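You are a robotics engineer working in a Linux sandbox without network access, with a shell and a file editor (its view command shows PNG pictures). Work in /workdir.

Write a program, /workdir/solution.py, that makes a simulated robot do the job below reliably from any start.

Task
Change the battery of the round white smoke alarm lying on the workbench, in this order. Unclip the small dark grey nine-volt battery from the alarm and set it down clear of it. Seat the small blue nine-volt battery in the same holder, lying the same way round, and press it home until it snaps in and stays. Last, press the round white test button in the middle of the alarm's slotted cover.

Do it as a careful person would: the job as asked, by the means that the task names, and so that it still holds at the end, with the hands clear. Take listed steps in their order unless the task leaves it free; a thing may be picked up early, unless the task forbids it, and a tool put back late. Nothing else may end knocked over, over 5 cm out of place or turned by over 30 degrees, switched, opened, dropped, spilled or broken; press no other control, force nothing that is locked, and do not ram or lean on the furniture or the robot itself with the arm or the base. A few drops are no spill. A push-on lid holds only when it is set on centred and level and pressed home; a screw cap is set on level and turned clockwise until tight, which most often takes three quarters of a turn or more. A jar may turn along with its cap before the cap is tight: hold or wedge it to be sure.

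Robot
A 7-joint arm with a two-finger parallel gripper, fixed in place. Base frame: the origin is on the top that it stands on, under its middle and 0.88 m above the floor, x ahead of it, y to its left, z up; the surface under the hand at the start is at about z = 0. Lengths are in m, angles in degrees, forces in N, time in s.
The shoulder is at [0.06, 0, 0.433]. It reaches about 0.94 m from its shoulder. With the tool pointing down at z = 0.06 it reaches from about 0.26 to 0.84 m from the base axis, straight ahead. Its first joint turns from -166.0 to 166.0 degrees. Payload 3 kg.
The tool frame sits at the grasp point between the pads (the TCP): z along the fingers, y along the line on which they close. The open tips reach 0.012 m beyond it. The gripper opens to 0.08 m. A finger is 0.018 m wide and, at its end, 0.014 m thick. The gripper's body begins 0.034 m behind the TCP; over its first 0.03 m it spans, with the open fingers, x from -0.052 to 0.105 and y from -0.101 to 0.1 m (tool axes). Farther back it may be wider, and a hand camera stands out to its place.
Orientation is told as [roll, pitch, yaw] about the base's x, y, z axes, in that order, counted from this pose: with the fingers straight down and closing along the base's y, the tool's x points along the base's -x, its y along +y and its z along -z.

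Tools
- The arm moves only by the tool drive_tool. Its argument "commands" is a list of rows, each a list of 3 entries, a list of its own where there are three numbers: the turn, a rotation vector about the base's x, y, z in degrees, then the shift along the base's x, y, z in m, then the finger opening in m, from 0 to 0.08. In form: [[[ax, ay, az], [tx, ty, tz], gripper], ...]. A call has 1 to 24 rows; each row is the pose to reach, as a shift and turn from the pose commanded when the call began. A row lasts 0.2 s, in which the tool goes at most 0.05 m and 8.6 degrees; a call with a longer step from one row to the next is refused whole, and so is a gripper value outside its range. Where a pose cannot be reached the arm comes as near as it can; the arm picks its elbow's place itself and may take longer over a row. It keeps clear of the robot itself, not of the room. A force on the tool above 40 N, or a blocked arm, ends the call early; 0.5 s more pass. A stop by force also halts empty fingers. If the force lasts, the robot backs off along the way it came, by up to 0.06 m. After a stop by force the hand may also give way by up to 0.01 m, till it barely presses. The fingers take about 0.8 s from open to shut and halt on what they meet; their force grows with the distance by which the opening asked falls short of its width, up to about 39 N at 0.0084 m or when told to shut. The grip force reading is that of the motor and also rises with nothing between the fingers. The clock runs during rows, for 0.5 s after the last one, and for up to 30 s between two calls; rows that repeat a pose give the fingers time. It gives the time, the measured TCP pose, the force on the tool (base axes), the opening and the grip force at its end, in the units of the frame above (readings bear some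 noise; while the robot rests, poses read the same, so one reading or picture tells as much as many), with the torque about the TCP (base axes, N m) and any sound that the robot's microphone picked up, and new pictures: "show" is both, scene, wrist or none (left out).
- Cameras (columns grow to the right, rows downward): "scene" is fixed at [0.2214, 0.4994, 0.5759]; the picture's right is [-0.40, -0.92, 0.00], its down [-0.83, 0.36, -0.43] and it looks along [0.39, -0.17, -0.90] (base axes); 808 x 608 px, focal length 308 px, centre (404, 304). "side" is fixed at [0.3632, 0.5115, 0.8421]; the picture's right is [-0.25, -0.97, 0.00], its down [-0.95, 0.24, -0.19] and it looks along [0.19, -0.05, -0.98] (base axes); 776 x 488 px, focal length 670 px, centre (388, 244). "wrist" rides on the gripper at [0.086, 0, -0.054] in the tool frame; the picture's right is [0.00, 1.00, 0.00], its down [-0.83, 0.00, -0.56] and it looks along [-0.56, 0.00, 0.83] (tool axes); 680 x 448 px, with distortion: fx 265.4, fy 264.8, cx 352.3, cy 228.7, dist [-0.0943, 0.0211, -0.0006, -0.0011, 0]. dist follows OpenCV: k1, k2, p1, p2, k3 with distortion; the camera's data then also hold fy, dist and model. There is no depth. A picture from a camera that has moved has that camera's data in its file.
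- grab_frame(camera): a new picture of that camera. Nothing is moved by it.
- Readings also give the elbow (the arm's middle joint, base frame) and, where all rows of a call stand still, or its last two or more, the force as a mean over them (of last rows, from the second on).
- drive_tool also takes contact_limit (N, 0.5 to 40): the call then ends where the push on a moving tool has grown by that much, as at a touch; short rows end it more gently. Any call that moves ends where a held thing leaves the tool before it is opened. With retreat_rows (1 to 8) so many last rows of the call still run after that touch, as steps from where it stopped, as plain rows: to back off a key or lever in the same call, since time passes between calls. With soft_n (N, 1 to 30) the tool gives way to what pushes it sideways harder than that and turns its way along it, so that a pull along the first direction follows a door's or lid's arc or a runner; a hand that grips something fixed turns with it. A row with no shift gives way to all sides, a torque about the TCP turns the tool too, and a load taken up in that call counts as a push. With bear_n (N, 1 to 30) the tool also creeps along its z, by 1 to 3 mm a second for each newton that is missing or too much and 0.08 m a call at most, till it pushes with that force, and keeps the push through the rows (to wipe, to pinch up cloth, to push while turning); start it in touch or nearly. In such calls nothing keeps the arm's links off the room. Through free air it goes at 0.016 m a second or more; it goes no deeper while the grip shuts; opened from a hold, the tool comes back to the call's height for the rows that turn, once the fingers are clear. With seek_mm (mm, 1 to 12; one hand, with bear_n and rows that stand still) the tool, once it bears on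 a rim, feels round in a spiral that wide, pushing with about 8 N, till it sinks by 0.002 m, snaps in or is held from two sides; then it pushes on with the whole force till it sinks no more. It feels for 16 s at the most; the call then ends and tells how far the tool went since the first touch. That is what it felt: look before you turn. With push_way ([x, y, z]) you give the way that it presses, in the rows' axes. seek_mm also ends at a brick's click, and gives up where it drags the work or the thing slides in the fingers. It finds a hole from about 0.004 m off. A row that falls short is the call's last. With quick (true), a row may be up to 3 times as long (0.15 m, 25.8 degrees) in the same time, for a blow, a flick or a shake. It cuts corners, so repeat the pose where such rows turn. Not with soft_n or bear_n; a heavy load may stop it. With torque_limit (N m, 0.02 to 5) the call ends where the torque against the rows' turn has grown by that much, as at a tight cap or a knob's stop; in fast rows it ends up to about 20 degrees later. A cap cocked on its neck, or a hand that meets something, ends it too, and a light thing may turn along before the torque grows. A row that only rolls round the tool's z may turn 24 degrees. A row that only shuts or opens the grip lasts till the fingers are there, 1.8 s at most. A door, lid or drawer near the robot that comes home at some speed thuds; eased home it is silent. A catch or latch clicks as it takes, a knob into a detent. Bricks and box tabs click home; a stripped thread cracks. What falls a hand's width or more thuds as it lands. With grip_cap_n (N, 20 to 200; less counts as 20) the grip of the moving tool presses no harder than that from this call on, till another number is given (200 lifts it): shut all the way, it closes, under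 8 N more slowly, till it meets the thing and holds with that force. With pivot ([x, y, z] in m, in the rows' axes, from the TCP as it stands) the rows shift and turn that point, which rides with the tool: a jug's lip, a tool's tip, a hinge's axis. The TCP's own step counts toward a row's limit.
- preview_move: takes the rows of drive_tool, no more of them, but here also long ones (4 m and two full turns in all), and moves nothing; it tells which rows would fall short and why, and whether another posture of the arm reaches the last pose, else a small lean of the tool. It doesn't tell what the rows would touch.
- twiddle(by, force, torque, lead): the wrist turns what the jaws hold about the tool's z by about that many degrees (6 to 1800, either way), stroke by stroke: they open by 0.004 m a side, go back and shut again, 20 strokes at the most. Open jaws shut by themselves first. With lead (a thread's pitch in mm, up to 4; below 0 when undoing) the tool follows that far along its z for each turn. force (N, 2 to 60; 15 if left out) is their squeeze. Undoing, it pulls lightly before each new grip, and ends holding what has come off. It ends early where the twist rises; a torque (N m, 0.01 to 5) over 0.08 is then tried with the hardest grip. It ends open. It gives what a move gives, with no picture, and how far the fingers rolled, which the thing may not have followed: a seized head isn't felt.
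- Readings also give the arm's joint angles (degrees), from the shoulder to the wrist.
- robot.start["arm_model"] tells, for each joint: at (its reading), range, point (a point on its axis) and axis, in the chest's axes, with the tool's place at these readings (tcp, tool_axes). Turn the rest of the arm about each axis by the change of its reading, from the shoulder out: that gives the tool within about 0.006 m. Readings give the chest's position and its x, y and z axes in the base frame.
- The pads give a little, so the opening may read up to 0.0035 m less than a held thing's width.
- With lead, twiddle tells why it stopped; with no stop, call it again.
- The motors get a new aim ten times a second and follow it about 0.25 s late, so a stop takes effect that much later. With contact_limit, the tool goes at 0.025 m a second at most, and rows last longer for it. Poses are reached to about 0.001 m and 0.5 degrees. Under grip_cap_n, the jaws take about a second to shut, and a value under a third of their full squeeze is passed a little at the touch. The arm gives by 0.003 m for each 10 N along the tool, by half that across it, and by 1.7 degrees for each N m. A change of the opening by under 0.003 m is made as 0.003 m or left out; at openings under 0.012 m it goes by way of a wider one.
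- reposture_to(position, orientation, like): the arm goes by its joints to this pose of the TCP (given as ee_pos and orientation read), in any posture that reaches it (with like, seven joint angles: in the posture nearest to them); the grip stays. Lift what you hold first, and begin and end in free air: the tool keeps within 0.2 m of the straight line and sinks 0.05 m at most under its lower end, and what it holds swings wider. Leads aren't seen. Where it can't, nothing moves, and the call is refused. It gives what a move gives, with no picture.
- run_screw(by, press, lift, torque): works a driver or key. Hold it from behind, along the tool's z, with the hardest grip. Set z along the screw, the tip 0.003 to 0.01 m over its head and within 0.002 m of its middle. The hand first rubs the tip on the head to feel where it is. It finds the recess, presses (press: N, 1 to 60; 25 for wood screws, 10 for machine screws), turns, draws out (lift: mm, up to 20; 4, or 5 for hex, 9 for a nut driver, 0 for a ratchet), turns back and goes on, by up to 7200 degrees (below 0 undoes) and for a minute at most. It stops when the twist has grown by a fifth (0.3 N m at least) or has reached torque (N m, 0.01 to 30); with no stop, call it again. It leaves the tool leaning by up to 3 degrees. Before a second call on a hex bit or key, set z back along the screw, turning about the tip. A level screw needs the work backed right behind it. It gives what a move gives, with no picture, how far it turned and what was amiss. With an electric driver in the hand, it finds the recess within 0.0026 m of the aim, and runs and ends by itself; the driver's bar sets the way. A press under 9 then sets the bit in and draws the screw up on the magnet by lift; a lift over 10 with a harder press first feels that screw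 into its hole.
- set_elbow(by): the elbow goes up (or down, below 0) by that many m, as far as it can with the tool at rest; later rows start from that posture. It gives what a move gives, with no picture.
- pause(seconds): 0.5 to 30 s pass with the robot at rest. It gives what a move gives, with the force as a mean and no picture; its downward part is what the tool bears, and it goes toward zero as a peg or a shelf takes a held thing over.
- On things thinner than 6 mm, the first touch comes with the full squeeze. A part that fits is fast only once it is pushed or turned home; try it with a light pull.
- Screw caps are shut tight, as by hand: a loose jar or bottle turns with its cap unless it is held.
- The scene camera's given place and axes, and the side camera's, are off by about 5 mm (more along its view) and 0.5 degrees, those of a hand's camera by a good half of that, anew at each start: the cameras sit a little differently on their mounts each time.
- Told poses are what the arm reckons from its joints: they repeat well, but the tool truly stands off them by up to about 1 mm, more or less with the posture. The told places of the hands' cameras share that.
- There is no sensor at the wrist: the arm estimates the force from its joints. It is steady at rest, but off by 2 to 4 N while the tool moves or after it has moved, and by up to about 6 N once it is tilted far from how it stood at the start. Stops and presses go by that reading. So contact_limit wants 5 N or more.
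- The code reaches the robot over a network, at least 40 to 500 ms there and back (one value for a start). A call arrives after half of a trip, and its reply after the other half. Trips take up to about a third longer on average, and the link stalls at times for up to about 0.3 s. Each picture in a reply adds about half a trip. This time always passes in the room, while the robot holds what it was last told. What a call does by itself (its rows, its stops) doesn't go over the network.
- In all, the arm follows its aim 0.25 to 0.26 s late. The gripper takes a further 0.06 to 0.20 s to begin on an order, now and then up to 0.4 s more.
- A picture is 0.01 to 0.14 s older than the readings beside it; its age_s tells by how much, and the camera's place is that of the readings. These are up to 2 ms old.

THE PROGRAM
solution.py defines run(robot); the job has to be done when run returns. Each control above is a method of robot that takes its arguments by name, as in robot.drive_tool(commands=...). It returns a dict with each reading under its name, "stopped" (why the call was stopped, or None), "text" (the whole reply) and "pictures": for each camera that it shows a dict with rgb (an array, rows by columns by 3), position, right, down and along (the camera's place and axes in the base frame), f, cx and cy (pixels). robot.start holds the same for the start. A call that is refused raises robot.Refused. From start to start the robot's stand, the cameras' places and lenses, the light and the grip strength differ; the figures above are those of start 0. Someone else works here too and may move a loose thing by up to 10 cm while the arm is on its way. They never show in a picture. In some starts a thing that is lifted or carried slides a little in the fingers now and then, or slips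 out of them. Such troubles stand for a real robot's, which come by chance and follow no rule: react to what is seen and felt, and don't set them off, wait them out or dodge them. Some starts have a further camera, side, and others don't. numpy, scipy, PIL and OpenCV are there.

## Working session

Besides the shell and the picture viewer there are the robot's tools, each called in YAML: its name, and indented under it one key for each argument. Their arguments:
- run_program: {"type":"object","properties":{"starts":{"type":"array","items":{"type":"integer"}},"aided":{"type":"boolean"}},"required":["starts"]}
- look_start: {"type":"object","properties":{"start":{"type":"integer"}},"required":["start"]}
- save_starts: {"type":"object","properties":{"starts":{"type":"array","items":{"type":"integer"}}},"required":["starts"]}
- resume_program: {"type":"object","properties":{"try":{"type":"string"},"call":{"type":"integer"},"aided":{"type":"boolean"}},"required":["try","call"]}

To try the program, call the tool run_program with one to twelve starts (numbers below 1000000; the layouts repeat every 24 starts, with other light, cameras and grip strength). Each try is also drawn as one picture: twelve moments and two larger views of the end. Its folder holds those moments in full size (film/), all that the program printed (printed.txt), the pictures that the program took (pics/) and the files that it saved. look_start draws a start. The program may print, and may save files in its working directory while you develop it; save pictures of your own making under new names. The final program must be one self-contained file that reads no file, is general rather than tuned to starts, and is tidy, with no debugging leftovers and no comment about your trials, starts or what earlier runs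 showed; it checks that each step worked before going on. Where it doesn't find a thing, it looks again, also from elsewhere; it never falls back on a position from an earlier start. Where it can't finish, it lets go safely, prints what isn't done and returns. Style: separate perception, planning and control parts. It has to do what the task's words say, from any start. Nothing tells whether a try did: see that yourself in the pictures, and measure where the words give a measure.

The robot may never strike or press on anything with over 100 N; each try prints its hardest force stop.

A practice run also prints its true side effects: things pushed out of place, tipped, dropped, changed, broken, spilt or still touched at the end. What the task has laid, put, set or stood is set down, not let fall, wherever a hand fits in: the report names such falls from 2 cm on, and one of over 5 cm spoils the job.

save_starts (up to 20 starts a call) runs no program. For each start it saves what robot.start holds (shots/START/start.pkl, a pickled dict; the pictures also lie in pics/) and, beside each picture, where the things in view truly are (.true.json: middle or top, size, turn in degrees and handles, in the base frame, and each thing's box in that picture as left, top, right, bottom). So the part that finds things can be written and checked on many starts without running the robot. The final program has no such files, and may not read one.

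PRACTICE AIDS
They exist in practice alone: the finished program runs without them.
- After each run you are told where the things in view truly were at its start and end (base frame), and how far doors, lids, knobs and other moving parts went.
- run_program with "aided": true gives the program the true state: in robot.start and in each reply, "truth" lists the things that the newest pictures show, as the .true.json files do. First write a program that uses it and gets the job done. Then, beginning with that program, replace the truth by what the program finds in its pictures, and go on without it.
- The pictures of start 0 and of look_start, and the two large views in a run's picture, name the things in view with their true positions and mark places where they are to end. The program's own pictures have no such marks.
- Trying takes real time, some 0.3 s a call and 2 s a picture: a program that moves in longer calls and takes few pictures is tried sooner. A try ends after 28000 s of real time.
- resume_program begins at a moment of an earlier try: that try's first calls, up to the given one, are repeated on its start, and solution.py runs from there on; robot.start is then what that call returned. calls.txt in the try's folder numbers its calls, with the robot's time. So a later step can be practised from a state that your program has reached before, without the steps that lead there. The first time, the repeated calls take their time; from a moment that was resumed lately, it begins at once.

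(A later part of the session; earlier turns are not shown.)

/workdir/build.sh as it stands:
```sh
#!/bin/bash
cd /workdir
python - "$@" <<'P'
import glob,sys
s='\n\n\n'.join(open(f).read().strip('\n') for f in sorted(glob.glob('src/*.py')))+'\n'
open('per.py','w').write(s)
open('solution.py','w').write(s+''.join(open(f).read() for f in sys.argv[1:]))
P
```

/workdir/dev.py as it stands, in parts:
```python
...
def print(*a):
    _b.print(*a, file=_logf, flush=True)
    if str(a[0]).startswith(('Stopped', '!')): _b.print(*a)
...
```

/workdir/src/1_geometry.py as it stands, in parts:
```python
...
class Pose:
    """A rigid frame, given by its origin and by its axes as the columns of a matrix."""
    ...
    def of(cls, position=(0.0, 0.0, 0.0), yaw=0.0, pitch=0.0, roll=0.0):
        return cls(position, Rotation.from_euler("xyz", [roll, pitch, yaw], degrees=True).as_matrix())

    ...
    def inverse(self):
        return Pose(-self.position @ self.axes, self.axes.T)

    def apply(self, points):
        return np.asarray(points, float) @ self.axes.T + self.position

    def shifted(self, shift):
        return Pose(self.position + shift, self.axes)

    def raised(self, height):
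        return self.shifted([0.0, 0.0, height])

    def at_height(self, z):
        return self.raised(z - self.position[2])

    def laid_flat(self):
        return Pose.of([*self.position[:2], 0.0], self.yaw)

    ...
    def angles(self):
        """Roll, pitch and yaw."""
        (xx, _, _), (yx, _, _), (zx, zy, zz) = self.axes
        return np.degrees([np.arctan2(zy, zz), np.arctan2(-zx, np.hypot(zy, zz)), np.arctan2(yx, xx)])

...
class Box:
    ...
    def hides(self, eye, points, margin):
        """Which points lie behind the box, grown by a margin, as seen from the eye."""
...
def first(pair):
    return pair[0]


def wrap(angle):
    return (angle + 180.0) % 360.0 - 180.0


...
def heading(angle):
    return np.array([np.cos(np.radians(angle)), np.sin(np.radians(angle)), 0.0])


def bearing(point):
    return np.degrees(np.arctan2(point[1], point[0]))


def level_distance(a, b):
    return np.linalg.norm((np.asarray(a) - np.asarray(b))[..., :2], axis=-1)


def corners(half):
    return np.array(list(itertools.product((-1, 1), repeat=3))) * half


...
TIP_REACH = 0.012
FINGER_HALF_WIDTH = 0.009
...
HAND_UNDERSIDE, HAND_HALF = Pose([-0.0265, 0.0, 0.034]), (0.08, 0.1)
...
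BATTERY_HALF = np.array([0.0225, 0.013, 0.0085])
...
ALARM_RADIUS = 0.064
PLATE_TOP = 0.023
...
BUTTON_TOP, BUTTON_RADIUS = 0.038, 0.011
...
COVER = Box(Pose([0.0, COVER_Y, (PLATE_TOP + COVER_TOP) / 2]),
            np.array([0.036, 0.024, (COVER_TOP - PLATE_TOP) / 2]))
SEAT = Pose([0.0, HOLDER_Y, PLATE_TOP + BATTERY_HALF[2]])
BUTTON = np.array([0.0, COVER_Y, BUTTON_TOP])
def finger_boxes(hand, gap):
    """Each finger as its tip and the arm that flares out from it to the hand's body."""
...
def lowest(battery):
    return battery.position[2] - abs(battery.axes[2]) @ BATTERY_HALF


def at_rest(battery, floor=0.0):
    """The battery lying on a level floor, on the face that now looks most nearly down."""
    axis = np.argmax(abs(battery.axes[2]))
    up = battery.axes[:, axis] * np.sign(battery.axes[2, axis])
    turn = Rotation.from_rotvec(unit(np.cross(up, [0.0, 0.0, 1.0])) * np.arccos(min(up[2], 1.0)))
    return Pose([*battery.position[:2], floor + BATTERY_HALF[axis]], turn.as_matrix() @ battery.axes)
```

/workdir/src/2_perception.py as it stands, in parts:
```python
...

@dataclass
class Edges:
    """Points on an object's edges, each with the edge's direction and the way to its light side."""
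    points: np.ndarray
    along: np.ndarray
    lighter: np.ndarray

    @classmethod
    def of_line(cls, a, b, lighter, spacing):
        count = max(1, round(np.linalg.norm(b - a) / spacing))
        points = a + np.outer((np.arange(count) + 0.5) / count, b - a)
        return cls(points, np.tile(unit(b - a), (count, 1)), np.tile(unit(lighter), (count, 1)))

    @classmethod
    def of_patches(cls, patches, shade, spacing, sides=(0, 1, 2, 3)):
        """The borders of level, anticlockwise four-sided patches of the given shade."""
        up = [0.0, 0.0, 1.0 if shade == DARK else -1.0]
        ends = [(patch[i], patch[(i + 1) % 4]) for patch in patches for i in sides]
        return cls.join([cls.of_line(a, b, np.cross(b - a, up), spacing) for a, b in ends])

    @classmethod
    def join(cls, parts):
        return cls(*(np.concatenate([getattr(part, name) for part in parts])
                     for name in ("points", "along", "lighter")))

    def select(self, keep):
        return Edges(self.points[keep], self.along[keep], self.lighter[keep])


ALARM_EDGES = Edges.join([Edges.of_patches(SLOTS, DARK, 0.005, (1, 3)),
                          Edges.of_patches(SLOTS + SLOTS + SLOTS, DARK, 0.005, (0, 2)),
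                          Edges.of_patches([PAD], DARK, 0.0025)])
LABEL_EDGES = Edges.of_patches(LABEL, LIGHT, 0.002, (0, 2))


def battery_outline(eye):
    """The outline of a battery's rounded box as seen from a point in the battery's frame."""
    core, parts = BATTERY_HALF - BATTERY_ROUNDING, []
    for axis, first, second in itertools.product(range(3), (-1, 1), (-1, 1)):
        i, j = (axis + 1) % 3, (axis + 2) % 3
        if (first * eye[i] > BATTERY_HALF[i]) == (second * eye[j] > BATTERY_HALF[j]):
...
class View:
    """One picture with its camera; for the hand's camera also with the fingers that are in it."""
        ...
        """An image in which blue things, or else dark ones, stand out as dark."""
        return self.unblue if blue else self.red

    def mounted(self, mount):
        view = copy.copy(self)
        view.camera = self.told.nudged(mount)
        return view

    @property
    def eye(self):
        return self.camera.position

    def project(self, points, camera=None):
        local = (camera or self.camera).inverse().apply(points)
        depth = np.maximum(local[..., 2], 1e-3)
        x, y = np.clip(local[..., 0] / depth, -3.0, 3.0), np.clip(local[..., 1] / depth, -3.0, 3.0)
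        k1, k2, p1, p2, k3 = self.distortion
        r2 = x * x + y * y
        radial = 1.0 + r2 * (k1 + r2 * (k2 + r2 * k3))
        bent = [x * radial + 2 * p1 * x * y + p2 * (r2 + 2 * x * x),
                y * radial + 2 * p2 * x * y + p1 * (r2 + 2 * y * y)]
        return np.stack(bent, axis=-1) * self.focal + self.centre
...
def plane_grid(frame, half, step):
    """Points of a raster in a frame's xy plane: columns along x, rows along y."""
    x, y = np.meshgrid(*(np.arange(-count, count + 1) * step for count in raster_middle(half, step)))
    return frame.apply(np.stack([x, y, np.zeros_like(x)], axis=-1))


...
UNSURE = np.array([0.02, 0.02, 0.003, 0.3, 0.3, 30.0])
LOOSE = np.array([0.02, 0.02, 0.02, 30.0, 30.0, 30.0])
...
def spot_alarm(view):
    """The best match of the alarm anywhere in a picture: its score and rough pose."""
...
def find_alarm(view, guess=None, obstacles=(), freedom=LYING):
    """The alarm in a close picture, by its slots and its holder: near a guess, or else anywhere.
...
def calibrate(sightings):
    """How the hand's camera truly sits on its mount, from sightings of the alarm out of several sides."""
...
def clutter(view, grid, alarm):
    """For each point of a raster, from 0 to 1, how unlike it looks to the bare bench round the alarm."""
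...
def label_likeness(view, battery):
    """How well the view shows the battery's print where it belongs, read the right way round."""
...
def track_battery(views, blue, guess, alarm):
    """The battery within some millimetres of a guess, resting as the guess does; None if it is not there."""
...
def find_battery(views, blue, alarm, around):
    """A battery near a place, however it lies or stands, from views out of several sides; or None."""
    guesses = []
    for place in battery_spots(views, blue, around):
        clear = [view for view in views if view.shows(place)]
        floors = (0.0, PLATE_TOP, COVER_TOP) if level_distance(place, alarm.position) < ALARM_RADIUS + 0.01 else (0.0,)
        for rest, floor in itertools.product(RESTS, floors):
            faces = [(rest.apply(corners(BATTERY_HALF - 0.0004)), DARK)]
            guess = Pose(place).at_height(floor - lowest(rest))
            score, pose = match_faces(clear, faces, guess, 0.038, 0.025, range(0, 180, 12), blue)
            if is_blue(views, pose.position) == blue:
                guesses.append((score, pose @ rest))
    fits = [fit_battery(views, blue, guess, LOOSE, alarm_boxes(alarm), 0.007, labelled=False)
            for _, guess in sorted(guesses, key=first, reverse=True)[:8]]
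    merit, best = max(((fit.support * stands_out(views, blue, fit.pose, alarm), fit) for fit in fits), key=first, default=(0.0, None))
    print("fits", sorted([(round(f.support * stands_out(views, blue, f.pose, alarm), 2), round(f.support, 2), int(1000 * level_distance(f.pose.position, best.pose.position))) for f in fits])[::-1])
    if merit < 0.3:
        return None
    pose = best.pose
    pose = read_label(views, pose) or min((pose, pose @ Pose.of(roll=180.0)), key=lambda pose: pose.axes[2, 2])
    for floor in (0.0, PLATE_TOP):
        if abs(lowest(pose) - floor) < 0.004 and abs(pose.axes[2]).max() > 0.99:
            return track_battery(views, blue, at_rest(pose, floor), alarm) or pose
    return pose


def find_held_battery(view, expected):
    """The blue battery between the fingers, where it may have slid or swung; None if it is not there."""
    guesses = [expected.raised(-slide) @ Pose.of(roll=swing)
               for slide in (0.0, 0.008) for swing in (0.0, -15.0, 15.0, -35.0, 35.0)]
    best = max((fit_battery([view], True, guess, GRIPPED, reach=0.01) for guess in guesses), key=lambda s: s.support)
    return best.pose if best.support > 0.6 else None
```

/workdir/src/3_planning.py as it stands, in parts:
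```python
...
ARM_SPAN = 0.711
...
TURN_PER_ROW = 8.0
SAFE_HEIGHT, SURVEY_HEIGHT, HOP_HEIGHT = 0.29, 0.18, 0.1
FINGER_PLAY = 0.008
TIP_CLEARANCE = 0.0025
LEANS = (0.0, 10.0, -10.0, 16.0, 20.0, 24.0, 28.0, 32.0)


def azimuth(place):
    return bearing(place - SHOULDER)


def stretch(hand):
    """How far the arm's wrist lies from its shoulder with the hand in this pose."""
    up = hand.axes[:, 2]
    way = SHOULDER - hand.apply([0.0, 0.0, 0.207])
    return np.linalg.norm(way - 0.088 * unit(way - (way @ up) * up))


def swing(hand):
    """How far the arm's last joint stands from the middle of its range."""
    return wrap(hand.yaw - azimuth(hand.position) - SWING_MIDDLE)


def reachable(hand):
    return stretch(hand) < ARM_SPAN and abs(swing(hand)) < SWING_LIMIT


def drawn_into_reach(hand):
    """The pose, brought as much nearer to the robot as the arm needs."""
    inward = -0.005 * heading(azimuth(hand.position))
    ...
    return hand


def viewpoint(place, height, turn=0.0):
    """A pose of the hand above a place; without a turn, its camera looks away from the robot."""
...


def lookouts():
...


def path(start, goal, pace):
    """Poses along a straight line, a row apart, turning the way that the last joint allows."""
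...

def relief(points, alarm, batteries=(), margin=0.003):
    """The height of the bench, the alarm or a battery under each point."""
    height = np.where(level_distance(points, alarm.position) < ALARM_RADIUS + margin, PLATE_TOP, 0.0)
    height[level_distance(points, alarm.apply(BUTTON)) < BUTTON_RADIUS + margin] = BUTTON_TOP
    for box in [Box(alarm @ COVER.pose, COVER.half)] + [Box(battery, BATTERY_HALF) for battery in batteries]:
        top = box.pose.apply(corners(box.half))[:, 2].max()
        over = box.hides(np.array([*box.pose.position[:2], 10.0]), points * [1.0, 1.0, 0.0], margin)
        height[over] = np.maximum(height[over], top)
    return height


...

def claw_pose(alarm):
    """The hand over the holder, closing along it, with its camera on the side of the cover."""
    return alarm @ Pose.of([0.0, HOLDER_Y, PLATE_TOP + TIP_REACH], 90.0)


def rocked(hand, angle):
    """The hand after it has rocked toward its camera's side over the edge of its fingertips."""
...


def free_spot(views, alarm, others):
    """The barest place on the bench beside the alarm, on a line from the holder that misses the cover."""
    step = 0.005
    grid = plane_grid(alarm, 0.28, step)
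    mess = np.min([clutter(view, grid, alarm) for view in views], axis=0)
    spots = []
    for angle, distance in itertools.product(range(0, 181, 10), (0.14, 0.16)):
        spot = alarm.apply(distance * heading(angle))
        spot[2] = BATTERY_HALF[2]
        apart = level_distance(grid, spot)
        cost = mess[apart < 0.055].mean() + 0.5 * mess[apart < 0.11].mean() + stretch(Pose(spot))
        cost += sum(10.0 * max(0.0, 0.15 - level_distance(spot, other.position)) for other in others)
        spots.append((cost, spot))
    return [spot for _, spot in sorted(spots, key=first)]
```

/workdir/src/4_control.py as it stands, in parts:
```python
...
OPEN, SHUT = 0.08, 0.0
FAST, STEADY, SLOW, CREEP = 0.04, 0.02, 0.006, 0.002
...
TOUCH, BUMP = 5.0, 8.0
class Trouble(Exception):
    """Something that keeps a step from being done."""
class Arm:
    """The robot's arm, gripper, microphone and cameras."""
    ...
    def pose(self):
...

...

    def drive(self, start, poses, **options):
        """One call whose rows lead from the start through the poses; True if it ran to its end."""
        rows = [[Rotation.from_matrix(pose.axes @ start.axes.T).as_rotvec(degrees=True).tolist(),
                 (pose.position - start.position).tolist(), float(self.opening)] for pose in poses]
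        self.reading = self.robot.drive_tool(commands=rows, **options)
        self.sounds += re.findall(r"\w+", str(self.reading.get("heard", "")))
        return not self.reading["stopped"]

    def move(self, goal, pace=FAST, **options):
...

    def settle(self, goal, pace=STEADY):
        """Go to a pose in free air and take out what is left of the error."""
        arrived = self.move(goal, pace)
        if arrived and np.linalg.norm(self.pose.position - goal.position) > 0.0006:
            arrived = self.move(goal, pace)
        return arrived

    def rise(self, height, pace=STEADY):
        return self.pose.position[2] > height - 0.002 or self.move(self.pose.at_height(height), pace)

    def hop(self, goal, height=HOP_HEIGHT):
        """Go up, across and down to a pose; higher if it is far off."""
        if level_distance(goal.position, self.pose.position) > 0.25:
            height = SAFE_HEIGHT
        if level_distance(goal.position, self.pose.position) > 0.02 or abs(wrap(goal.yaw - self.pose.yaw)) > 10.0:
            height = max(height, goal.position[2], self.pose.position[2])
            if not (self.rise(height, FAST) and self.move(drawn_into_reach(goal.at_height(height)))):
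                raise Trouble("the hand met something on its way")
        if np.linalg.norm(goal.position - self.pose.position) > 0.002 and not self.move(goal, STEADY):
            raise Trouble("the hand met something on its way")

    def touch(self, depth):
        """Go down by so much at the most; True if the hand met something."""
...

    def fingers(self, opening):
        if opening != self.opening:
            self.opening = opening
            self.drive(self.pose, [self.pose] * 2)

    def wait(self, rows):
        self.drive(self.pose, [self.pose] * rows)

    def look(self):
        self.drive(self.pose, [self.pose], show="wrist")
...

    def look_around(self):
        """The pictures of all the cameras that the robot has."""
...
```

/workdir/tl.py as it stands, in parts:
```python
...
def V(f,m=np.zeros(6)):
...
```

```bash
cd /workdir && python - <<'E'
p='src/2_perception.py'; s=open(p).read()
a=s.index('    print("fits"'); b=s.index("    pose = best.pose")
s=s[:a]+'''    print("merit", merit)
    if merit < 0.38:
        return None
'''+s[b:]
open(p,'w').write(s)

p='src/3_planning.py'; s=open(p).read()
s=s.replace('''LEANS = (0.0, 10.0, -10.0, 16.0, 20.0, 24.0, 28.0, 32.0)
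''','''LEAST_OVERLAP = 0.008
GRIP_LEANS = (0.0, 10.0, -10.0, 16.0, 20.0, 24.0, 28.0, 32.0, -16.0, -22.0)
TIPPING_LEANS = (48.0, -25.0)
''')
a=s.index("def relief"); b=s.index("def claw_pose")
s=s[:a]+'''@dataclass
class Bench:
    """What the hand has to keep clear of."""
    alarm: Pose
    batteries: list

    def relief(self, points, margin=0.003):
        """The height of the bench, or of what lies on it, under each point."""
        height = np.where(level_distance(points, self.alarm.position) < ALARM_RADIUS + margin, PLATE_TOP, 0.0)
        boxes = [Box(self.alarm @ COVER.pose, COVER.half)] + [Box(pose, BATTERY_HALF) for pose in self.batteries]
        for box in boxes:
            over = box.hides(box.pose.raised(10.0).position, points * [1.0, 1.0, 0.0], margin)
            height[over] = np.maximum(height[over], box.pose.apply(corners(box.half))[:, 2].max())
        return np.maximum(height, BUTTON_TOP * (level_distance(points, self.alarm.apply(BUTTON)) < BUTTON_RADIUS + margin))

    def headroom(self, hand, opening):
        """How much lower the hand could go before it touched something."""
        lattice = corners(1.0)[None] * np.array([[[1.0, 1.0, 1.0]], [[0.0, 1.0, 1.0]], [[1.0, 1.0, 0.0]]])
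        points = [box.pose.apply(lattice * box.half) for box in finger_boxes(hand, opening)]
        points.append(plane_grid(hand @ HAND_UNDERSIDE, HAND_HALF, 0.005))
        points = np.concatenate([part.reshape(-1, 3) for part in points])
        return np.min(points[:, 2] - self.relief(points))

    def admits(self, hand, opening):
        return reachable(hand) and self.headroom(hand, opening) > 0.001


@dataclass
class Grip:
    """Where the hand takes a battery, across which of its axes, and how the battery then sits in it."""
    hand: Pose
    axis: int
    opening: float
    held: Pose


@dataclass
class Move:
    """A grip, and the hand's pose at which the battery is let go again."""
    grip: Grip
    release: Pose
    onto_seat: bool = False

    @property
    def battery(self):
        return self.release @ self.grip.held


def grips(battery, bench):
    """The ways in which the hand can take a battery; deep and upright ones first."""
    found = []
    for lean, axis, turn in itertools.product(GRIP_LEANS, range(3), (90.0, -90.0)):
        if abs(battery.axes[2, axis]) > 0.7:
            continue
        hand = Pose.of(battery.position, bearing(battery.axes[:, axis]) + turn, lean)
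        up = hand.axes[:, 2]
        tips = hand.position[2] - TIP_REACH * up[2] - FINGER_HALF_WIDTH * np.linalg.norm(up[:2])
        hand = hand.shifted(up / up[2] * max(0.0, lowest(battery) + TIP_CLEARANCE - tips))
        opening = 2 * (abs(battery.axes.T @ hand.axes[:, 1]) @ BATTERY_HALF + FINGER_PLAY)
        lift = max(0.0, TIP_CLEARANCE - bench.headroom(hand, opening))
        hand = hand.raised(lift)
        overlap = 2 * battery.position[2] - lowest(battery) - hand.position[2] + TIP_REACH * up[2]
        if overlap > LEAST_OVERLAP and reachable(hand):
            found.append((round(lift / 0.002), Grip(hand, axis, opening, hand.inverse() @ battery)))
    return [grip for _, grip in sorted(found, key=first)]


def plan_seating(battery, seat, bench):
    """A move that takes a battery lying print up by its ends and lays it on the seat; or None."""
    if battery.tilt > 4.0:
        return None
    moves = (Move(grip, seat @ grip.held.inverse(), True) for grip in grips(battery, bench) if grip.axis == 0)
    return next((move for move in moves if bench.admits(move.release, move.grip.opening)), None)


def moves_to_bench(grip, spots, turns, lean, bench):
    """Moves that end on one of the spots, with the hand at a lean and at one of the turns from straight ahead."""
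    for spot, turn in itertools.product(spots, turns):
        hand = Pose.of(yaw=grip.hand.yaw if turn is None else azimuth(spot) + turn, pitch=lean)
        battery = hand @ grip.held
        move = Move(grip, hand.shifted([*(spot - battery.position)[:2], -lowest(battery)]))
        if bench.admits(move.release, grip.opening):
            yield move


def plan_tipping(battery, spots, bench):
    """A move that leans a battery so far that it tips onto its next face, print more nearly up; or None."""
    upward = np.argmax(abs(battery.axes[2]))
    if abs(battery.axes[2, upward]) < 0.99:
        return None
    for grip, lean in itertools.product(grips(battery, bench), TIPPING_LEANS):
        balance = np.degrees(np.arctan2(BATTERY_HALF[3 - upward - grip.axis], BATTERY_HALF[upward]))
        tipped = at_rest(Pose.of(pitch=lean) @ grip.held)
        if abs(lean - grip.hand.angles[1]) > balance + 12.0 and tipped.axes[2, 2] > battery.axes[2, 2] + 0.5:
            move = next(moves_to_bench(grip, spots, (90.0, 60.0, 120.0), lean, bench), None)
            if move:
                return move
    return None


def plan_setting_down(options, spots, bench, suits=lambda battery: True):
    """A move, with one of the given grips, that stands a battery as it is on a spot that suits; or None."""
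    moves = (move for grip in options[:3]
             for move in moves_to_bench(grip, spots, (None, 90.0, 0.0), grip.hand.angles[1], bench))
    return next((move for move in moves if suits(at_rest(move.battery))), None)


def plan_toward_seat(battery, seat, spots, bench):
    """The next move for the new battery: onto the seat, onto a better face, or to where either can be done."""
    def progress(pose):
        return plan_seating(pose, seat, bench) or plan_tipping(pose, spots, bench)

    return progress(battery) or plan_setting_down(grips(battery, bench), spots, bench, progress)


def carrying_route(start, move):
    """Up, across, round and into the lean of the release, so low that a battery that slips has little way to fall."""
    height = max(hand.position[2] + CARRY_HEIGHT - lowest(hand @ move.grip.held) for hand in (start, move.release))
    height = max(height, start.position[2] + 0.006)
    above = move.release.at_height(height)
    upright = drawn_into_reach(Pose.of(above.position, above.yaw))
    return [start.at_height(height), Pose.of(upright.position, start.yaw), upright, above]


'''+s[b:]
s=s.replace("SAFE_HEIGHT, SURVEY_HEIGHT, HOP_HEIGHT = 0.29, 0.18, 0.1","SAFE_HEIGHT, SURVEY_HEIGHT, HOP_HEIGHT, CARRY_HEIGHT = 0.29, 0.18, 0.1, 0.045")
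a=s.index("def free_spot")
s=s[:a]+'''def free_spots(views, bench):
    """Places on the bench away from the alarm and the batteries; bare and handy ones first."""
    alarm = bench.alarm
    grid = plane_grid(alarm, 0.4, 0.005)
    mess = np.min([clutter(view, grid, alarm) for view in views], axis=0)
    spots = []
    for angle, distance in itertools.product(range(0, 360, 10), (0.15, 0.18, 0.21, 0.24, 0.27)):
        spot = alarm.apply(distance * heading(angle))
        apart = level_distance(grid, spot)
        mess_near = mess[apart < 0.055].mean()
        crowded = any(level_distance(spot, battery.position) < 0.1 for battery in bench.batteries)
        if mess_near < 0.3 and not crowded and stretch(Pose(spot)) < ARM_SPAN - 0.02:
            past_cover = -45 < wrap(angle + 90) < 45
            spots.append((mess_near + 0.5 * mess[apart < 0.11].mean() + 2.0 * distance + past_cover, spot))
    return [spot for _, spot in sorted(spots, key=first)]
'''
open(p,'w').write(s)

p='src/4_control.py'; s=open(p).read()
s=s.replace('''        return not self.reading["stopped"]
''','''        if "left the tool" in str(self.reading["stopped"]):
            self.fingers(OPEN)
            return False
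        return not self.reading["stopped"]
''')
s=s.replace('''    def drive(self, start''','''    @property
    def load(self):
        """Boxes round what the fingers hold."""
        return [Box(self.pose @ Pose([0.0, 0.0, -0.009]), np.array([0.017, self.gap / 2, 0.014]))] if self.holding else []

    def drive(self, start''')
a=s.index("    def settle"); b=s.index("    def rise")
s=s[:a]+'''    def is_at(self, goal):
        return np.linalg.norm(goal.position - self.pose.position) < 0.002 and abs(wrap(goal.angles - self.pose.angles)).max() < 2.0

    def carry(self, route):
        """Follow a route with something in the hand; False as soon as that is lost."""
        for goal in route:
            arrived = self.is_at(goal) or self.move(goal, STEADY)
            if not self.holding:
                return False
            if not arrived:
                raise Trouble("the hand met something on its way")
        return True

'''+s[b:]
s=s.replace("if np.linalg.norm(goal.position - self.pose.position) > 0.002 and not self.move(goal, STEADY):","if not (self.is_at(goal) or self.move(goal, STEADY)):")
s=s.replace('''            self.opening = opening
''','''            self.opening = min(opening, OPEN)
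''')
s=s.replace('''    def wait(self, rows):
        self.drive(self.pose, [self.pose] * rows)

''','')
open(p,'w').write(s)
E
cat > src/5_job.py <<'E'
# ======================================================================================
# The job
# ======================================================================================

OLD, NEW = False, True
TRIES = 5
CLEAR_OF_ALARM = ALARM_RADIUS + 0.055
SEAT_SLACK, SEAT_SKEW = 0.002, 4.0
SNAP_FORCE, BUTTON_FORCE, LEVER_FORCE = 33.0, 6.0, 30.0


class Job:
    """The steps of the job, and what is known of where things lie."""

    def __init__(self, robot):
        self.arm = Arm(robot)
        self.alarm = None
        self.seat_in_alarm = SEAT
        self.loose = {OLD: None, NEW: None}
        self.bench_views = []

    @property
    def seat(self):
        return self.alarm @ self.seat_in_alarm

    def bench(self, apart_from):
        return Bench(self.alarm, [pose for kind, pose in self.loose.items() if pose and kind != apart_from])

    # Looking

    def look_from(self, hand):
        self.arm.hop(hand)
        return self.arm.look()

    def search_alarm(self):
        """Follow up what the cameras show, from one lookout after the other, until the alarm is under the hand."""
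        for lookout in [self.arm.pose] + lookouts():
            self.arm.hop(lookout, SAFE_HEIGHT)
            for score, lead in sorted(map(spot_alarm, self.arm.look_around()), key=first, reverse=True):
                if score < 0.3:
                    break
                self.arm.hop(viewpoint(lead.position, SAFE_HEIGHT), SAFE_HEIGHT)
                score, lead = spot_alarm(self.arm.look())
                print("lead", score)
                if score < 0.35:
                    continue
                sighting = find_alarm(self.look_from(viewpoint(lead.position, SURVEY_HEIGHT)), freedom=UNSURE)
                if sighting:
                    self.alarm = sighting.pose.laid_flat()
                    return sighting
        raise Trouble("the alarm is not to be seen")

    def survey(self):
        """Find the alarm and view it from several sides, which also tells how the hand's camera sits."""
        for _ in range(TRIES):
            sightings = [self.search_alarm()]
            for turn, height in ((90.0, SURVEY_HEIGHT), (0.0, 0.09), (-90.0, SURVEY_HEIGHT)):
                view = self.look_from(viewpoint(self.alarm.position, height, turn))
                sightings.append(find_alarm(view, self.alarm, freedom=UNSURE))
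            if all(sightings):
                mount, alarm, error = calibrate(sightings)
                print("calibrated", np.round(mount * [1e3, 1e3, 1e3, 1, 1, 1], 2), error)
                if error < 0.6:
                    break
        else:
            raise Trouble("the alarm's place cannot be measured")
        self.arm.mount, self.alarm = mount, alarm
        views = self.bench_views = [sighting.matches[0].view.mounted(mount) for sighting in sightings]
        self.seat_in_alarm = max((SEAT, SEAT @ Pose.of(yaw=180.0)),
                                 key=lambda seat: sum(label_likeness(view, alarm @ seat) for view in views))
        self.loose[NEW] = find_battery(views, NEW, alarm, alarm.position)

    def hover(self, above):
        """Bring the hand to the pose that a function gives for the alarm, as the alarm is seen from there."""
        for _ in range(TRIES):
            goal = above(self.alarm)
            view = self.look_from(drawn_into_reach(goal))
            sighting = find_alarm(view, self.alarm, self.arm.load) or find_alarm(view, None, self.arm.load)
            if not sighting:
                self.search_alarm()
                continue
            self.alarm = sighting.pose
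            if level_distance(above(self.alarm).position, goal.position) < 0.008:
                return view
        raise Trouble("the alarm cannot be made out from close by")

    def hover_over_holder(self):
        return self.hover(lambda alarm: claw_pose(alarm).raised(0.04))

    def search_battery(self, kind):
        """Look for a loose battery from several sides: under the hand, then at the alarm and round it."""
        self.arm.fingers(OPEN)
        places = [self.arm.pose.position, self.alarm.position]
        places += [self.alarm.apply(0.16 * heading(angle)) for angle in range(0, 360, 90)]
        for place in places:
            views = [self.look_from(viewpoint(place, 0.14, turn)) for turn in (-90.0, 0.0, 90.0, 180.0)]
            sighting = next(filter(None, (find_alarm(view, self.alarm) for view in views)), None)
            self.alarm = sighting.pose if sighting else self.alarm
            self.loose[kind] = find_battery(views, kind, self.alarm, place)
            if self.loose[kind]:
                return
        raise Trouble(f"the {'new' if kind == NEW else 'old'} battery is not to be seen")

    # Handling

    def take(self, kind, plan):
        """Grip a loose battery for the move that a function plans for it, and give that move."""
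        arm = self.arm
        for _ in range(2 * TRIES):
            if not self.loose[kind]:
                self.search_battery(kind)
            battery = self.loose[kind]
            move = plan(battery)
            print("plan", kind, battery.position, battery.angles, move and (move.grip.axis, move.grip.hand.position, move.grip.hand.angles, move.release.position, move.release.angles, move.onto_seat))
            if not move:
                raise Trouble("a battery lies where the hand cannot take it")
            arm.fingers(move.grip.opening)
            seen = self.loose[kind] = track_battery([self.look_from(move.grip.hand.raised(0.045))], kind, battery, self.alarm)
            if not seen or level_distance(seen.position, battery.position) > 0.004 or angle_between(seen, battery) > 6.0:
                continue
            move.grip.hand = seen @ move.grip.held.inverse()
            arm.move(move.grip.hand.raised(0.025), STEADY)
            if arm.move(move.grip.hand, SLOW, contact_limit=BUMP):
                arm.fingers(SHUT)
                if abs(arm.gap - 2 * BATTERY_HALF[move.grip.axis]) < 0.004:
                    self.loose[kind] = None
                    return move
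            self.let_go()
        raise Trouble("a battery cannot be gripped")

    def let_go(self):
        if self.arm.opening == SHUT:
            self.arm.fingers(self.arm.gap + 2 * FINGER_PLAY)
        self.arm.move(self.arm.pose.raised(0.04), STEADY)

    def set_down(self, kind, move):
        """Carry the held battery to the bench and lower it until it bears; False if it left the hand before."""
        arm = self.arm
        route = carrying_route(arm.pose, move) + [move.release.raised(0.02)]
        arrived = arm.carry(route) and arm.touch(0.032) and arm.holding
        self.let_go()
        if arrived:
            self.loose[kind] = track_battery([arm.look()], kind, at_rest(move.battery), self.alarm)
        return arrived

    def unclip(self):
        """Lever the old battery out of its clip; True if it has come free."""
        arm = self.arm
        arm.fingers(2 * (BATTERY_HALF[0] + FINGER_PLAY))
        self.hover_over_holder()
        claw = claw_pose(self.alarm)
        arm.move(claw.raised(0.022), STEADY)
        if not arm.move(claw.raised(0.006), SLOW, contact_limit=BUMP):
            return False
        arm.fingers(SHUT)
        if abs(arm.gap - 2 * BATTERY_HALF[0]) > 0.004:
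            return False
        arm.fingers(2 * BATTERY_HALF[0] + 0.004)
        arm.touch(0.011)
        arm.fingers(SHUT)
        upright = arm.pose
        arm.sounds.clear()
        arm.move(upright.raised(-0.004), CREEP)
        for angle in range(0, 18, 3):
            if "pop" in arm.sounds or arm.push > LEVER_FORCE:
                break
            if not arm.drive(rocked(upright, angle), [rocked(upright, angle + 3)] * 2):
                break
        arm.move(upright.raised(0.012), SLOW)
        sighting = find_alarm(arm.look(), self.alarm, arm.load, LOOSE)
        print("after rocking", arm.sounds, sighting and (sighting.pose.apply(SEAT.position) - SEAT.position * [0, 0, 1], sighting.pose.tilt))
        if sighting and sighting.pose.apply(SEAT.position)[2] < SEAT.position[2] + 0.003:
            self.alarm = sighting.pose.laid_flat()
            return arm.holding or "pop" in arm.sounds
        if arm.holding:
            arm.touch(0.014)
        return False

    def lay_in_holder(self, move):
        """Bring the new battery over the holder, aim by sight and lay it there; False if it left the hand."""
        arm, held = self.arm, move.grip.held
        if not arm.carry(carrying_route(arm.pose, move)):
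            return False
        for height in (CARRY_HEIGHT - PLATE_TOP, 0.008):
            view = self.hover(lambda alarm: (alarm @ self.seat_in_alarm @ held.inverse()).raised(height))
            if not arm.holding:
                return False
            battery = find_held_battery(view, arm.pose @ held)
            print("held", battery and (arm.pose.inverse() @ battery).position - held.position, battery and battery.angles)
            if battery and self.bench(NEW).admits(self.seat @ battery.inverse() @ arm.pose, move.grip.opening):
                held = arm.pose.inverse() @ battery
        arm.move((self.seat @ held.inverse()).raised(0.005), SLOW, contact_limit=BUMP)
        return arm.holding and arm.touch(0.012) and arm.holding

    def press(self, spot, sound, most):
        """Press on a spot with the shut fingers, harder and harder until the sound comes."""
        arm = self.arm
        hand = Pose.of(spot, claw_pose(self.alarm).yaw).raised(TIP_REACH)
        arm.fingers(SHUT)
        arm.move(hand.at_height(arm.pose.position[2]), STEADY)
        arm.move(hand.raised(0.007), STEADY)
        arm.sounds.clear()
        rest = arm.push
        arm.touch(0.012)
        for _ in range(12):
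            if sound in arm.sounds or arm.push - rest > most:
                break
            arm.drive(arm.pose, [hand.at_height(arm.pose.position[2] - 0.002)] * 2)
        return sound in arm.sounds

    def lies_on_seat(self):
        """Look whether the new battery lies square on the holder, the right way round."""
        battery = self.loose[NEW] = track_battery([self.hover_over_holder()], NEW, self.seat, self.alarm)
        print("on seat", battery and (self.seat.inverse() @ battery).position, battery and angle_between(battery, self.seat))
        return (bool(battery) and level_distance(battery.position, self.seat.position) < SEAT_SLACK
                and angle_between(battery, self.seat) < SEAT_SKEW)

    # Steps

    def remove_old(self):
        for _ in range(TRIES):
            if self.unclip():
                break
            self.let_go()
        else:
            raise Trouble("the old battery does not come out of its clip")

        def plan(options):
            bench = self.bench(OLD)
            move = plan_setting_down(options, free_spots(self.bench_views, bench), bench)
            if not move:
                raise Trouble("there is no free place for the old battery")
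            return move

        claw = claw_pose(self.alarm).raised(TIP_CLEARANCE)
        in_claw = Grip(claw, 0, 2 * (BATTERY_HALF[0] + FINGER_PLAY), claw.inverse() @ self.seat)
        for _ in range(TRIES):
            if self.arm.holding:
                move = plan([in_claw])
            else:
                move = self.take(OLD, lambda battery: plan(grips(battery, self.bench(OLD))))
            if self.set_down(OLD, move):
                if not self.loose[OLD]:
                    self.search_battery(OLD)
                if level_distance(self.loose[OLD].position, self.alarm.position) > CLEAR_OF_ALARM:
                    return
        raise Trouble("the old battery does not get clear of the alarm")

    def seat_new(self):
        def plan(battery):
            bench = self.bench(NEW)
            return plan_toward_seat(battery, self.seat, free_spots(self.bench_views, bench), bench)

        for _ in range(3 * TRIES):
            move = self.take(NEW, plan)
            if not move.onto_seat:
                self.set_down(NEW, move)
                continue
            laid = self.lay_in_holder(move)
            self.let_go()
            if laid and self.lies_on_seat():
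                snapped = self.press(self.loose[NEW].apply([0.0, 0.0, BATTERY_HALF[2]]), "snap", SNAP_FORCE)
                self.arm.move(self.arm.pose.raised(0.035), SLOW)
                self.arm.fingers(OPEN)
                if self.lies_on_seat() and snapped:
                    return
        raise Trouble("the new battery does not snap in")

    def test_alarm(self):
        arm = self.arm
        for _ in range(TRIES):
            self.hover_over_holder()
            clicked = self.press(self.alarm.apply(BUTTON), "click", BUTTON_FORCE)
            arm.drive(arm.pose, [arm.pose.raised(-0.002)] * 6)
            arm.move(arm.pose.raised(0.03), SLOW)
            if clicked:
                return
            arm.fingers(OPEN)
        raise Trouble("the test button does not click")

    def withdraw(self):
        if self.arm.holding:
            self.arm.touch(self.arm.pose.position[2])
            self.let_go()
        self.arm.rise(SURVEY_HEIGHT)
        self.arm.fingers(OPEN)


def run(robot):
    job = Job(robot)
    steps = [("finding the alarm", job.survey), ("taking the old battery out", job.remove_old),
             ("seating the new battery", job.seat_new), ("pressing the test button", job.test_alarm)]
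    try:
        while steps:
            steps[0][1]()
            steps.pop(0)
    except (Trouble, robot.Refused) as trouble:
        print(f"Stopped because {trouble}. Not done: {', '.join(name for name, _ in steps)}.")
    job.withdraw()
E
python - <<'E'
p='/workdir/src/1_geometry.py'; s=open(p).read()
s=s.replace('''def corners(half):''','''def angle_between(a, b):
    return np.degrees(Rotation.from_matrix(a.axes.T @ b.axes).magnitude())


def corners(half):''')
open(p,'w').write(s)
E
./build.sh dev.py; cat > t11.py <<'E'
from tl import *
per.print=lambda *a:None
def W(r,m): return View(r['pictures']['wrist'],hand(r),r['finger_gap'],m)
for k in (0,1,3,4,6,7,8,9):
    out,m,T=pickle.load(open(f'runs/014_start{k}/set.pkl','rb'))
    al=Pose.of([*T['smoke alarm']['centre'][:2],0],T['smoke alarm']['yaw'])
    vs=[W(out[i],m) for i in range(3)]
    bv=[V(f'runs/014_start{k}/r{i:03d}.pkl',m) for i in range(5,19) if __import__('os').path.exists(f'runs/014_start{k}/r{i:03d}.pkl')]
    old=find_battery(vs,False,al,al.position); new=find_battery(vs,True,al,al.position)
    t=time.time(); bench=Bench(al,[new]); spots=free_spots(bv,bench); mv=plan_setting_down(grips(old,bench),spots,bench)
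    def D(mv): return mv and 'ax%d pick z%.0f lean %.0f sw %.0f -> %s lean %.0f sw %.0f %s'%(mv.grip.axis,mv.grip.hand.position[2]*1e3,mv.grip.hand.angles[1],swing(mv.grip.hand),np.round(al.inverse().apply(mv.release.position)*1e3).tolist(),mv.release.angles[1],swing(mv.release),mv.onto_seat)
    print(k,'old',len(spots),D(mv),'%.1fs'%(time.time()-t))
    bench=Bench(al,[at_rest(mv.battery)] if mv else []); spots=free_spots(bv,bench)
    for i in range(6):
        t=time.time(); mv=plan_toward_seat(new,al@SEAT,spots,bench); print('   new tilt %.0f'%new.tilt,len(spots),D(mv),'%.1fs'%(time.time()-t))
        if not mv or mv.onto_seat: break
        new=at_rest(mv.battery)
E
python t11.py
```

```text
0 old 42 ax1 pick z22 lean -0 sw 3 -> [141.0, -51.0, 23.0] lean -0 sw -5 False 0.3s
   new tilt 180 23 ax0 pick z19 lean 16 sw 150 -> [-26.0, 145.0, 19.0] lean 16 sw 45 False 0.1s
   new tilt 180 23 ax0 pick z17 lean -22 sw 45 -> [-27.0, 141.0, 21.0] lean 48 sw 44 False 0.0s
   new tilt 90 23 ax0 pick z17 lean 24 sw -135 -> [-26.0, 150.0, 19.0] lean -25 sw 45 False 0.1s
   new tilt 0 23 ax0 pick z14 lean 0 sw -135 -> [-0.0, 26.0, 38.0] lean 0 sw -136 True 0.0s
1 old 59 ax0 pick z14 lean -0 sw 63 -> [148.0, -26.0, 15.0] lean -0 sw 50 False 0.3s
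   new tilt 90 38 ax1 pick z25 lean -10 sw -90 -> [-26.0, 146.0, 20.0] lean 48 sw 45 False 0.0s
   new tilt 0 38 ax0 pick z14 lean -0 sw -45 -> [-0.0, 26.0, 38.0] lean 0 sw -140 True 0.0s
3 old 54 ax1 pick z38 lean -0 sw -8 -> [141.0, -51.0, 15.0] lean -0 sw -16 False 0.3s
   new tilt 3 33 ax0 pick z49 lean -0 sw -15 -> [0.0, 26.0, 38.0] lean 3 sw 45 True 0.0s
4 old 60 ax0 pick z38 lean -0 sw 41 -> [141.0, -51.0, 15.0] lean -0 sw 31 False 0.3s
   new tilt 90 40 ax1 pick z23 lean -0 sw -79 -> [-26.0, 148.0, 21.0] lean 48 sw 45 False 0.0s
   new tilt 0 40 ax0 pick z14 lean -0 sw -45 -> [-0.0, 26.0, 38.0] lean -0 sw -140 True 0.0s
6 old 59 ax0 pick z14 lean 0 sw -139 -> [148.0, -26.0, 15.0] lean 0 sw -142 False 0.6s
   new tilt 34 37 ax0 pick z40 lean 10 sw 42 -> [-26.0, 147.0, 18.0] lean 10 sw 53 False 0.1s
   new tilt 0 37 ax0 pick z14 lean 0 sw -127 -> [0.0, 26.0, 38.0] lean -0 sw -137 True 0.0s
7 old 49 ax1 pick z14 lean -0 sw -21 -> [141.0, -51.0, 15.0] lean -0 sw -33 False 0.6s
   new tilt 0 35 ax0 pick z14 lean 0 sw -131 -> [0.0, 26.0, 37.0] lean -0 sw -139 True 0.0s
8 old 64 ax1 pick z22 lean -0 sw 117 -> [148.0, -26.0, 23.0] lean 0 sw 110 False 0.4s
   new tilt 0 42 ax1 pick z38 lean 0 sw -140 -> [-75.0, 130.0, 15.0] lean 0 sw -132 False 0.1s
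   new tilt 0 42 ax0 pick z14 lean -0 sw 138 -> [-0.0, 26.0, 38.0] lean 0 sw -139 True 0.0s
9 old 52 ax1 pick z49 lean -0 sw -63 -> [148.0, -26.0, 16.0] lean -0 sw -65 False 0.4s
   new tilt 0 33 ax0 pick z14 lean 0 sw -106 -> [-0.0, 26.0, 38.0] lean 0 sw -139 True 0.0s
```

```bash
cd /workdir && ls && cat build.sh && wc -l src/*.py dev.py && cat src/1_geometry.py
```

```text
build.sh
ctl.py
dev.py
exp_drop.py
mont.py
per.py
pics
runs
shots
solution.py
src
start0
summ.py
t1.py
t10.py
t11.py
t2.py
t3.py
t4.py
t5.py
t6.py
t7.py
t8.py
t9.py
tl.py
v
vis.py
#!/bin/bash
cd /workdir
python - "$@" <<'P'
import glob,sys
s='\n\n\n'.join(open(f).read().strip('\n') for f in sorted(glob.glob('src/*.py')))+'\n'
open('per.py','w').write(s)
open('solution.py','w').write(s+''.join(open(f).read() for f in sys.argv[1:]))
P
  188 src/1_geometry.py
  451 src/2_perception.py
  213 src/3_planning.py
  109 src/4_control.py
  299 src/5_job.py
   27 dev.py
 1287 total
"""Change the nine-volt battery of a smoke alarm and press its test button.

The alarm lies loose and is lighter than its clip is strong, so the old battery is levered
out: the fingertips bear on the alarm's plate and the hand rocks over their edge. The new one
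is laid on the holder, checked by camera, and pressed home with the shut fingers.

Lengths are in m, angles in degrees, forces in N.
"""
import copy
import itertools
import math
import re
from dataclasses import dataclass

import cv2
import numpy as np
from scipy import ndimage
from scipy.optimize import least_squares
from scipy.spatial.transform import Rotation


# ======================================================================================
# Geometry
# ======================================================================================

class Pose:
    """A rigid frame, given by its origin and by its axes as the columns of a matrix."""

    def __init__(self, position=(0.0, 0.0, 0.0), axes=np.eye(3)):
        self.position = np.array(position, float)
        self.axes = np.array(axes, float)

    @classmethod
    def of(cls, position=(0.0, 0.0, 0.0), yaw=0.0, pitch=0.0, roll=0.0):
        return cls(position, Rotation.from_euler("xyz", [roll, pitch, yaw], degrees=True).as_matrix())

    def __matmul__(self, other):
        return Pose(self.apply(other.position), self.axes @ other.axes)

    def inverse(self):
        return Pose(-self.position @ self.axes, self.axes.T)

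    def apply(self, points):
        return np.asarray(points, float) @ self.axes.T + self.position

    def shifted(self, shift):
        return Pose(self.position + shift, self.axes)

    def raised(self, height):
        return self.shifted([0.0, 0.0, height])

    def at_height(self, z):
        return self.raised(z - self.position[2])

    def laid_flat(self):
        return Pose.of([*self.position[:2], 0.0], self.yaw)

    def nudged(self, step):
        """The frame after a shift step[:3] and a turn step[3:], both in its own axes."""
        return self @ Pose(step[:3], Rotation.from_rotvec(step[3:], degrees=True).as_matrix())

    @property
    def angles(self):
        """Roll, pitch and yaw."""
        (xx, _, _), (yx, _, _), (zx, zy, zz) = self.axes
        return np.degrees([np.arctan2(zy, zz), np.arctan2(-zx, np.hypot(zy, zz)), np.arctan2(yx, xx)])

    @property
    def yaw(self):
        return self.angles[2]

    @property
    def tilt(self):
        return np.degrees(np.arccos(np.clip(self.axes[2, 2], -1.0, 1.0)))


@dataclass
class Box:
    pose: Pose
    half: np.ndarray

    def hides(self, eye, points, margin):
        """Which points lie behind the box, grown by a margin, as seen from the eye."""
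        local = self.pose.inverse()
        start = local.apply(eye)
        rays = local.apply(points) - start + 1e-12
        near, far = (-self.half - margin - start) / rays, (self.half + margin - start) / rays
        enter = np.minimum(near, far).max(axis=-1)
        leave = np.maximum(near, far).min(axis=-1)
        return (enter < leave) & (enter < 1.0) & (leave > 0.0)


def first(pair):
    return pair[0]


def wrap(angle):
    return (angle + 180.0) % 360.0 - 180.0


def unit(vectors):
    return vectors / (np.linalg.norm(vectors, axis=-1, keepdims=True) + 1e-12)


def heading(angle):
    return np.array([np.cos(np.radians(angle)), np.sin(np.radians(angle)), 0.0])


def bearing(point):
    return np.degrees(np.arctan2(point[1], point[0]))


def level_distance(a, b):
    return np.linalg.norm((np.asarray(a) - np.asarray(b))[..., :2], axis=-1)


def angle_between(a, b):
    return np.degrees(Rotation.from_matrix(a.axes.T @ b.axes).magnitude())


def corners(half):
    return np.array(list(itertools.product((-1, 1), repeat=3))) * half


def rectangle(x, y, half_x, half_y, z):
    return np.array([[x + i * half_x, y + j * half_y, z] for i, j in ((-1, -1), (1, -1), (1, 1), (-1, 1))])


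def circle(x, y, radius, z, count=24):
    return np.array([[x, y, z] + radius * heading(a) for a in np.arange(count) * 360.0 / count])


# The hand's frame sits at the grasp point: y along the closing line, z up along the fingers,
# the camera on the side of -x.
TIP_REACH = 0.012
FINGER_HALF_WIDTH = 0.009
FINGER_THICKNESS = 0.014
HAND_UNDERSIDE, HAND_HALF = Pose([-0.0265, 0.0, 0.034]), (0.08, 0.1)

# A battery's frame sits in its middle: x toward the terminals, z out of the printed face.
BATTERY_HALF = np.array([0.0225, 0.013, 0.0085])
BATTERY_ROUNDING = 0.002
RESTS = (Pose(), Pose.of(roll=90.0), Pose.of(pitch=90.0))

# The alarm's frame sits on the bench under its middle: x along the holder, y from cover to holder.
ALARM_RADIUS = 0.064
PLATE_TOP = 0.023
COVER_TOP = 0.034
BUTTON_TOP, BUTTON_RADIUS = 0.038, 0.011
HOLDER_Y = 0.026
COVER_Y = -0.026
COVER = Box(Pose([0.0, COVER_Y, (PLATE_TOP + COVER_TOP) / 2]),
            np.array([0.036, 0.024, (COVER_TOP - PLATE_TOP) / 2]))
SEAT = Pose([0.0, HOLDER_Y, PLATE_TOP + BATTERY_HALF[2]])
BUTTON = np.array([0.0, COVER_Y, BUTTON_TOP])


def finger_boxes(hand, gap):
    """Each finger as its tip and the arm that flares out from it to the hand's body."""
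    boxes = []
    for side in (-1, 1):
        tip = Pose([0.0, side * (gap + FINGER_THICKNESS) / 2, -0.002])
        arm = Pose.of([0.0, side * (gap / 2 + 0.022), 0.021], roll=-side * 32.0)
        boxes.append(Box(hand @ tip, np.array([FINGER_HALF_WIDTH, FINGER_THICKNESS / 2, 0.010])))
        boxes.append(Box(hand @ arm, np.array([0.011, 0.008, 0.020])))
    return boxes




def alarm_boxes(alarm):
    """Boxes that fill most of the alarm's plate and cover."""
    inset = np.array([0.002, 0.002, 0.002])
    plate = np.array([0.92 * ALARM_RADIUS, 0.38 * ALARM_RADIUS, PLATE_TOP / 2])
    boxes = [Box(alarm @ Pose.of([0.0, 0.0, PLATE_TOP / 2], yaw), plate - inset) for yaw in range(0, 180, 45)]
    return boxes + [Box(alarm @ COVER.pose, COVER.half - inset)]


def lowest(battery):
    return battery.position[2] - abs(battery.axes[2]) @ BATTERY_HALF


def at_rest(battery, floor=0.0):
    """The battery lying on a level floor, on the face that now looks most nearly down."""
    axis = np.argmax(abs(battery.axes[2]))
    up = battery.axes[:, axis] * np.sign(battery.axes[2, axis])
    turn = Rotation.from_rotvec(unit(np.cross(up, [0.0, 0.0, 1.0])) * np.arccos(min(up[2], 1.0)))
    return Pose([*battery.position[:2], floor + BATTERY_HALF[axis]], turn.as_matrix() @ battery.axes)
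```

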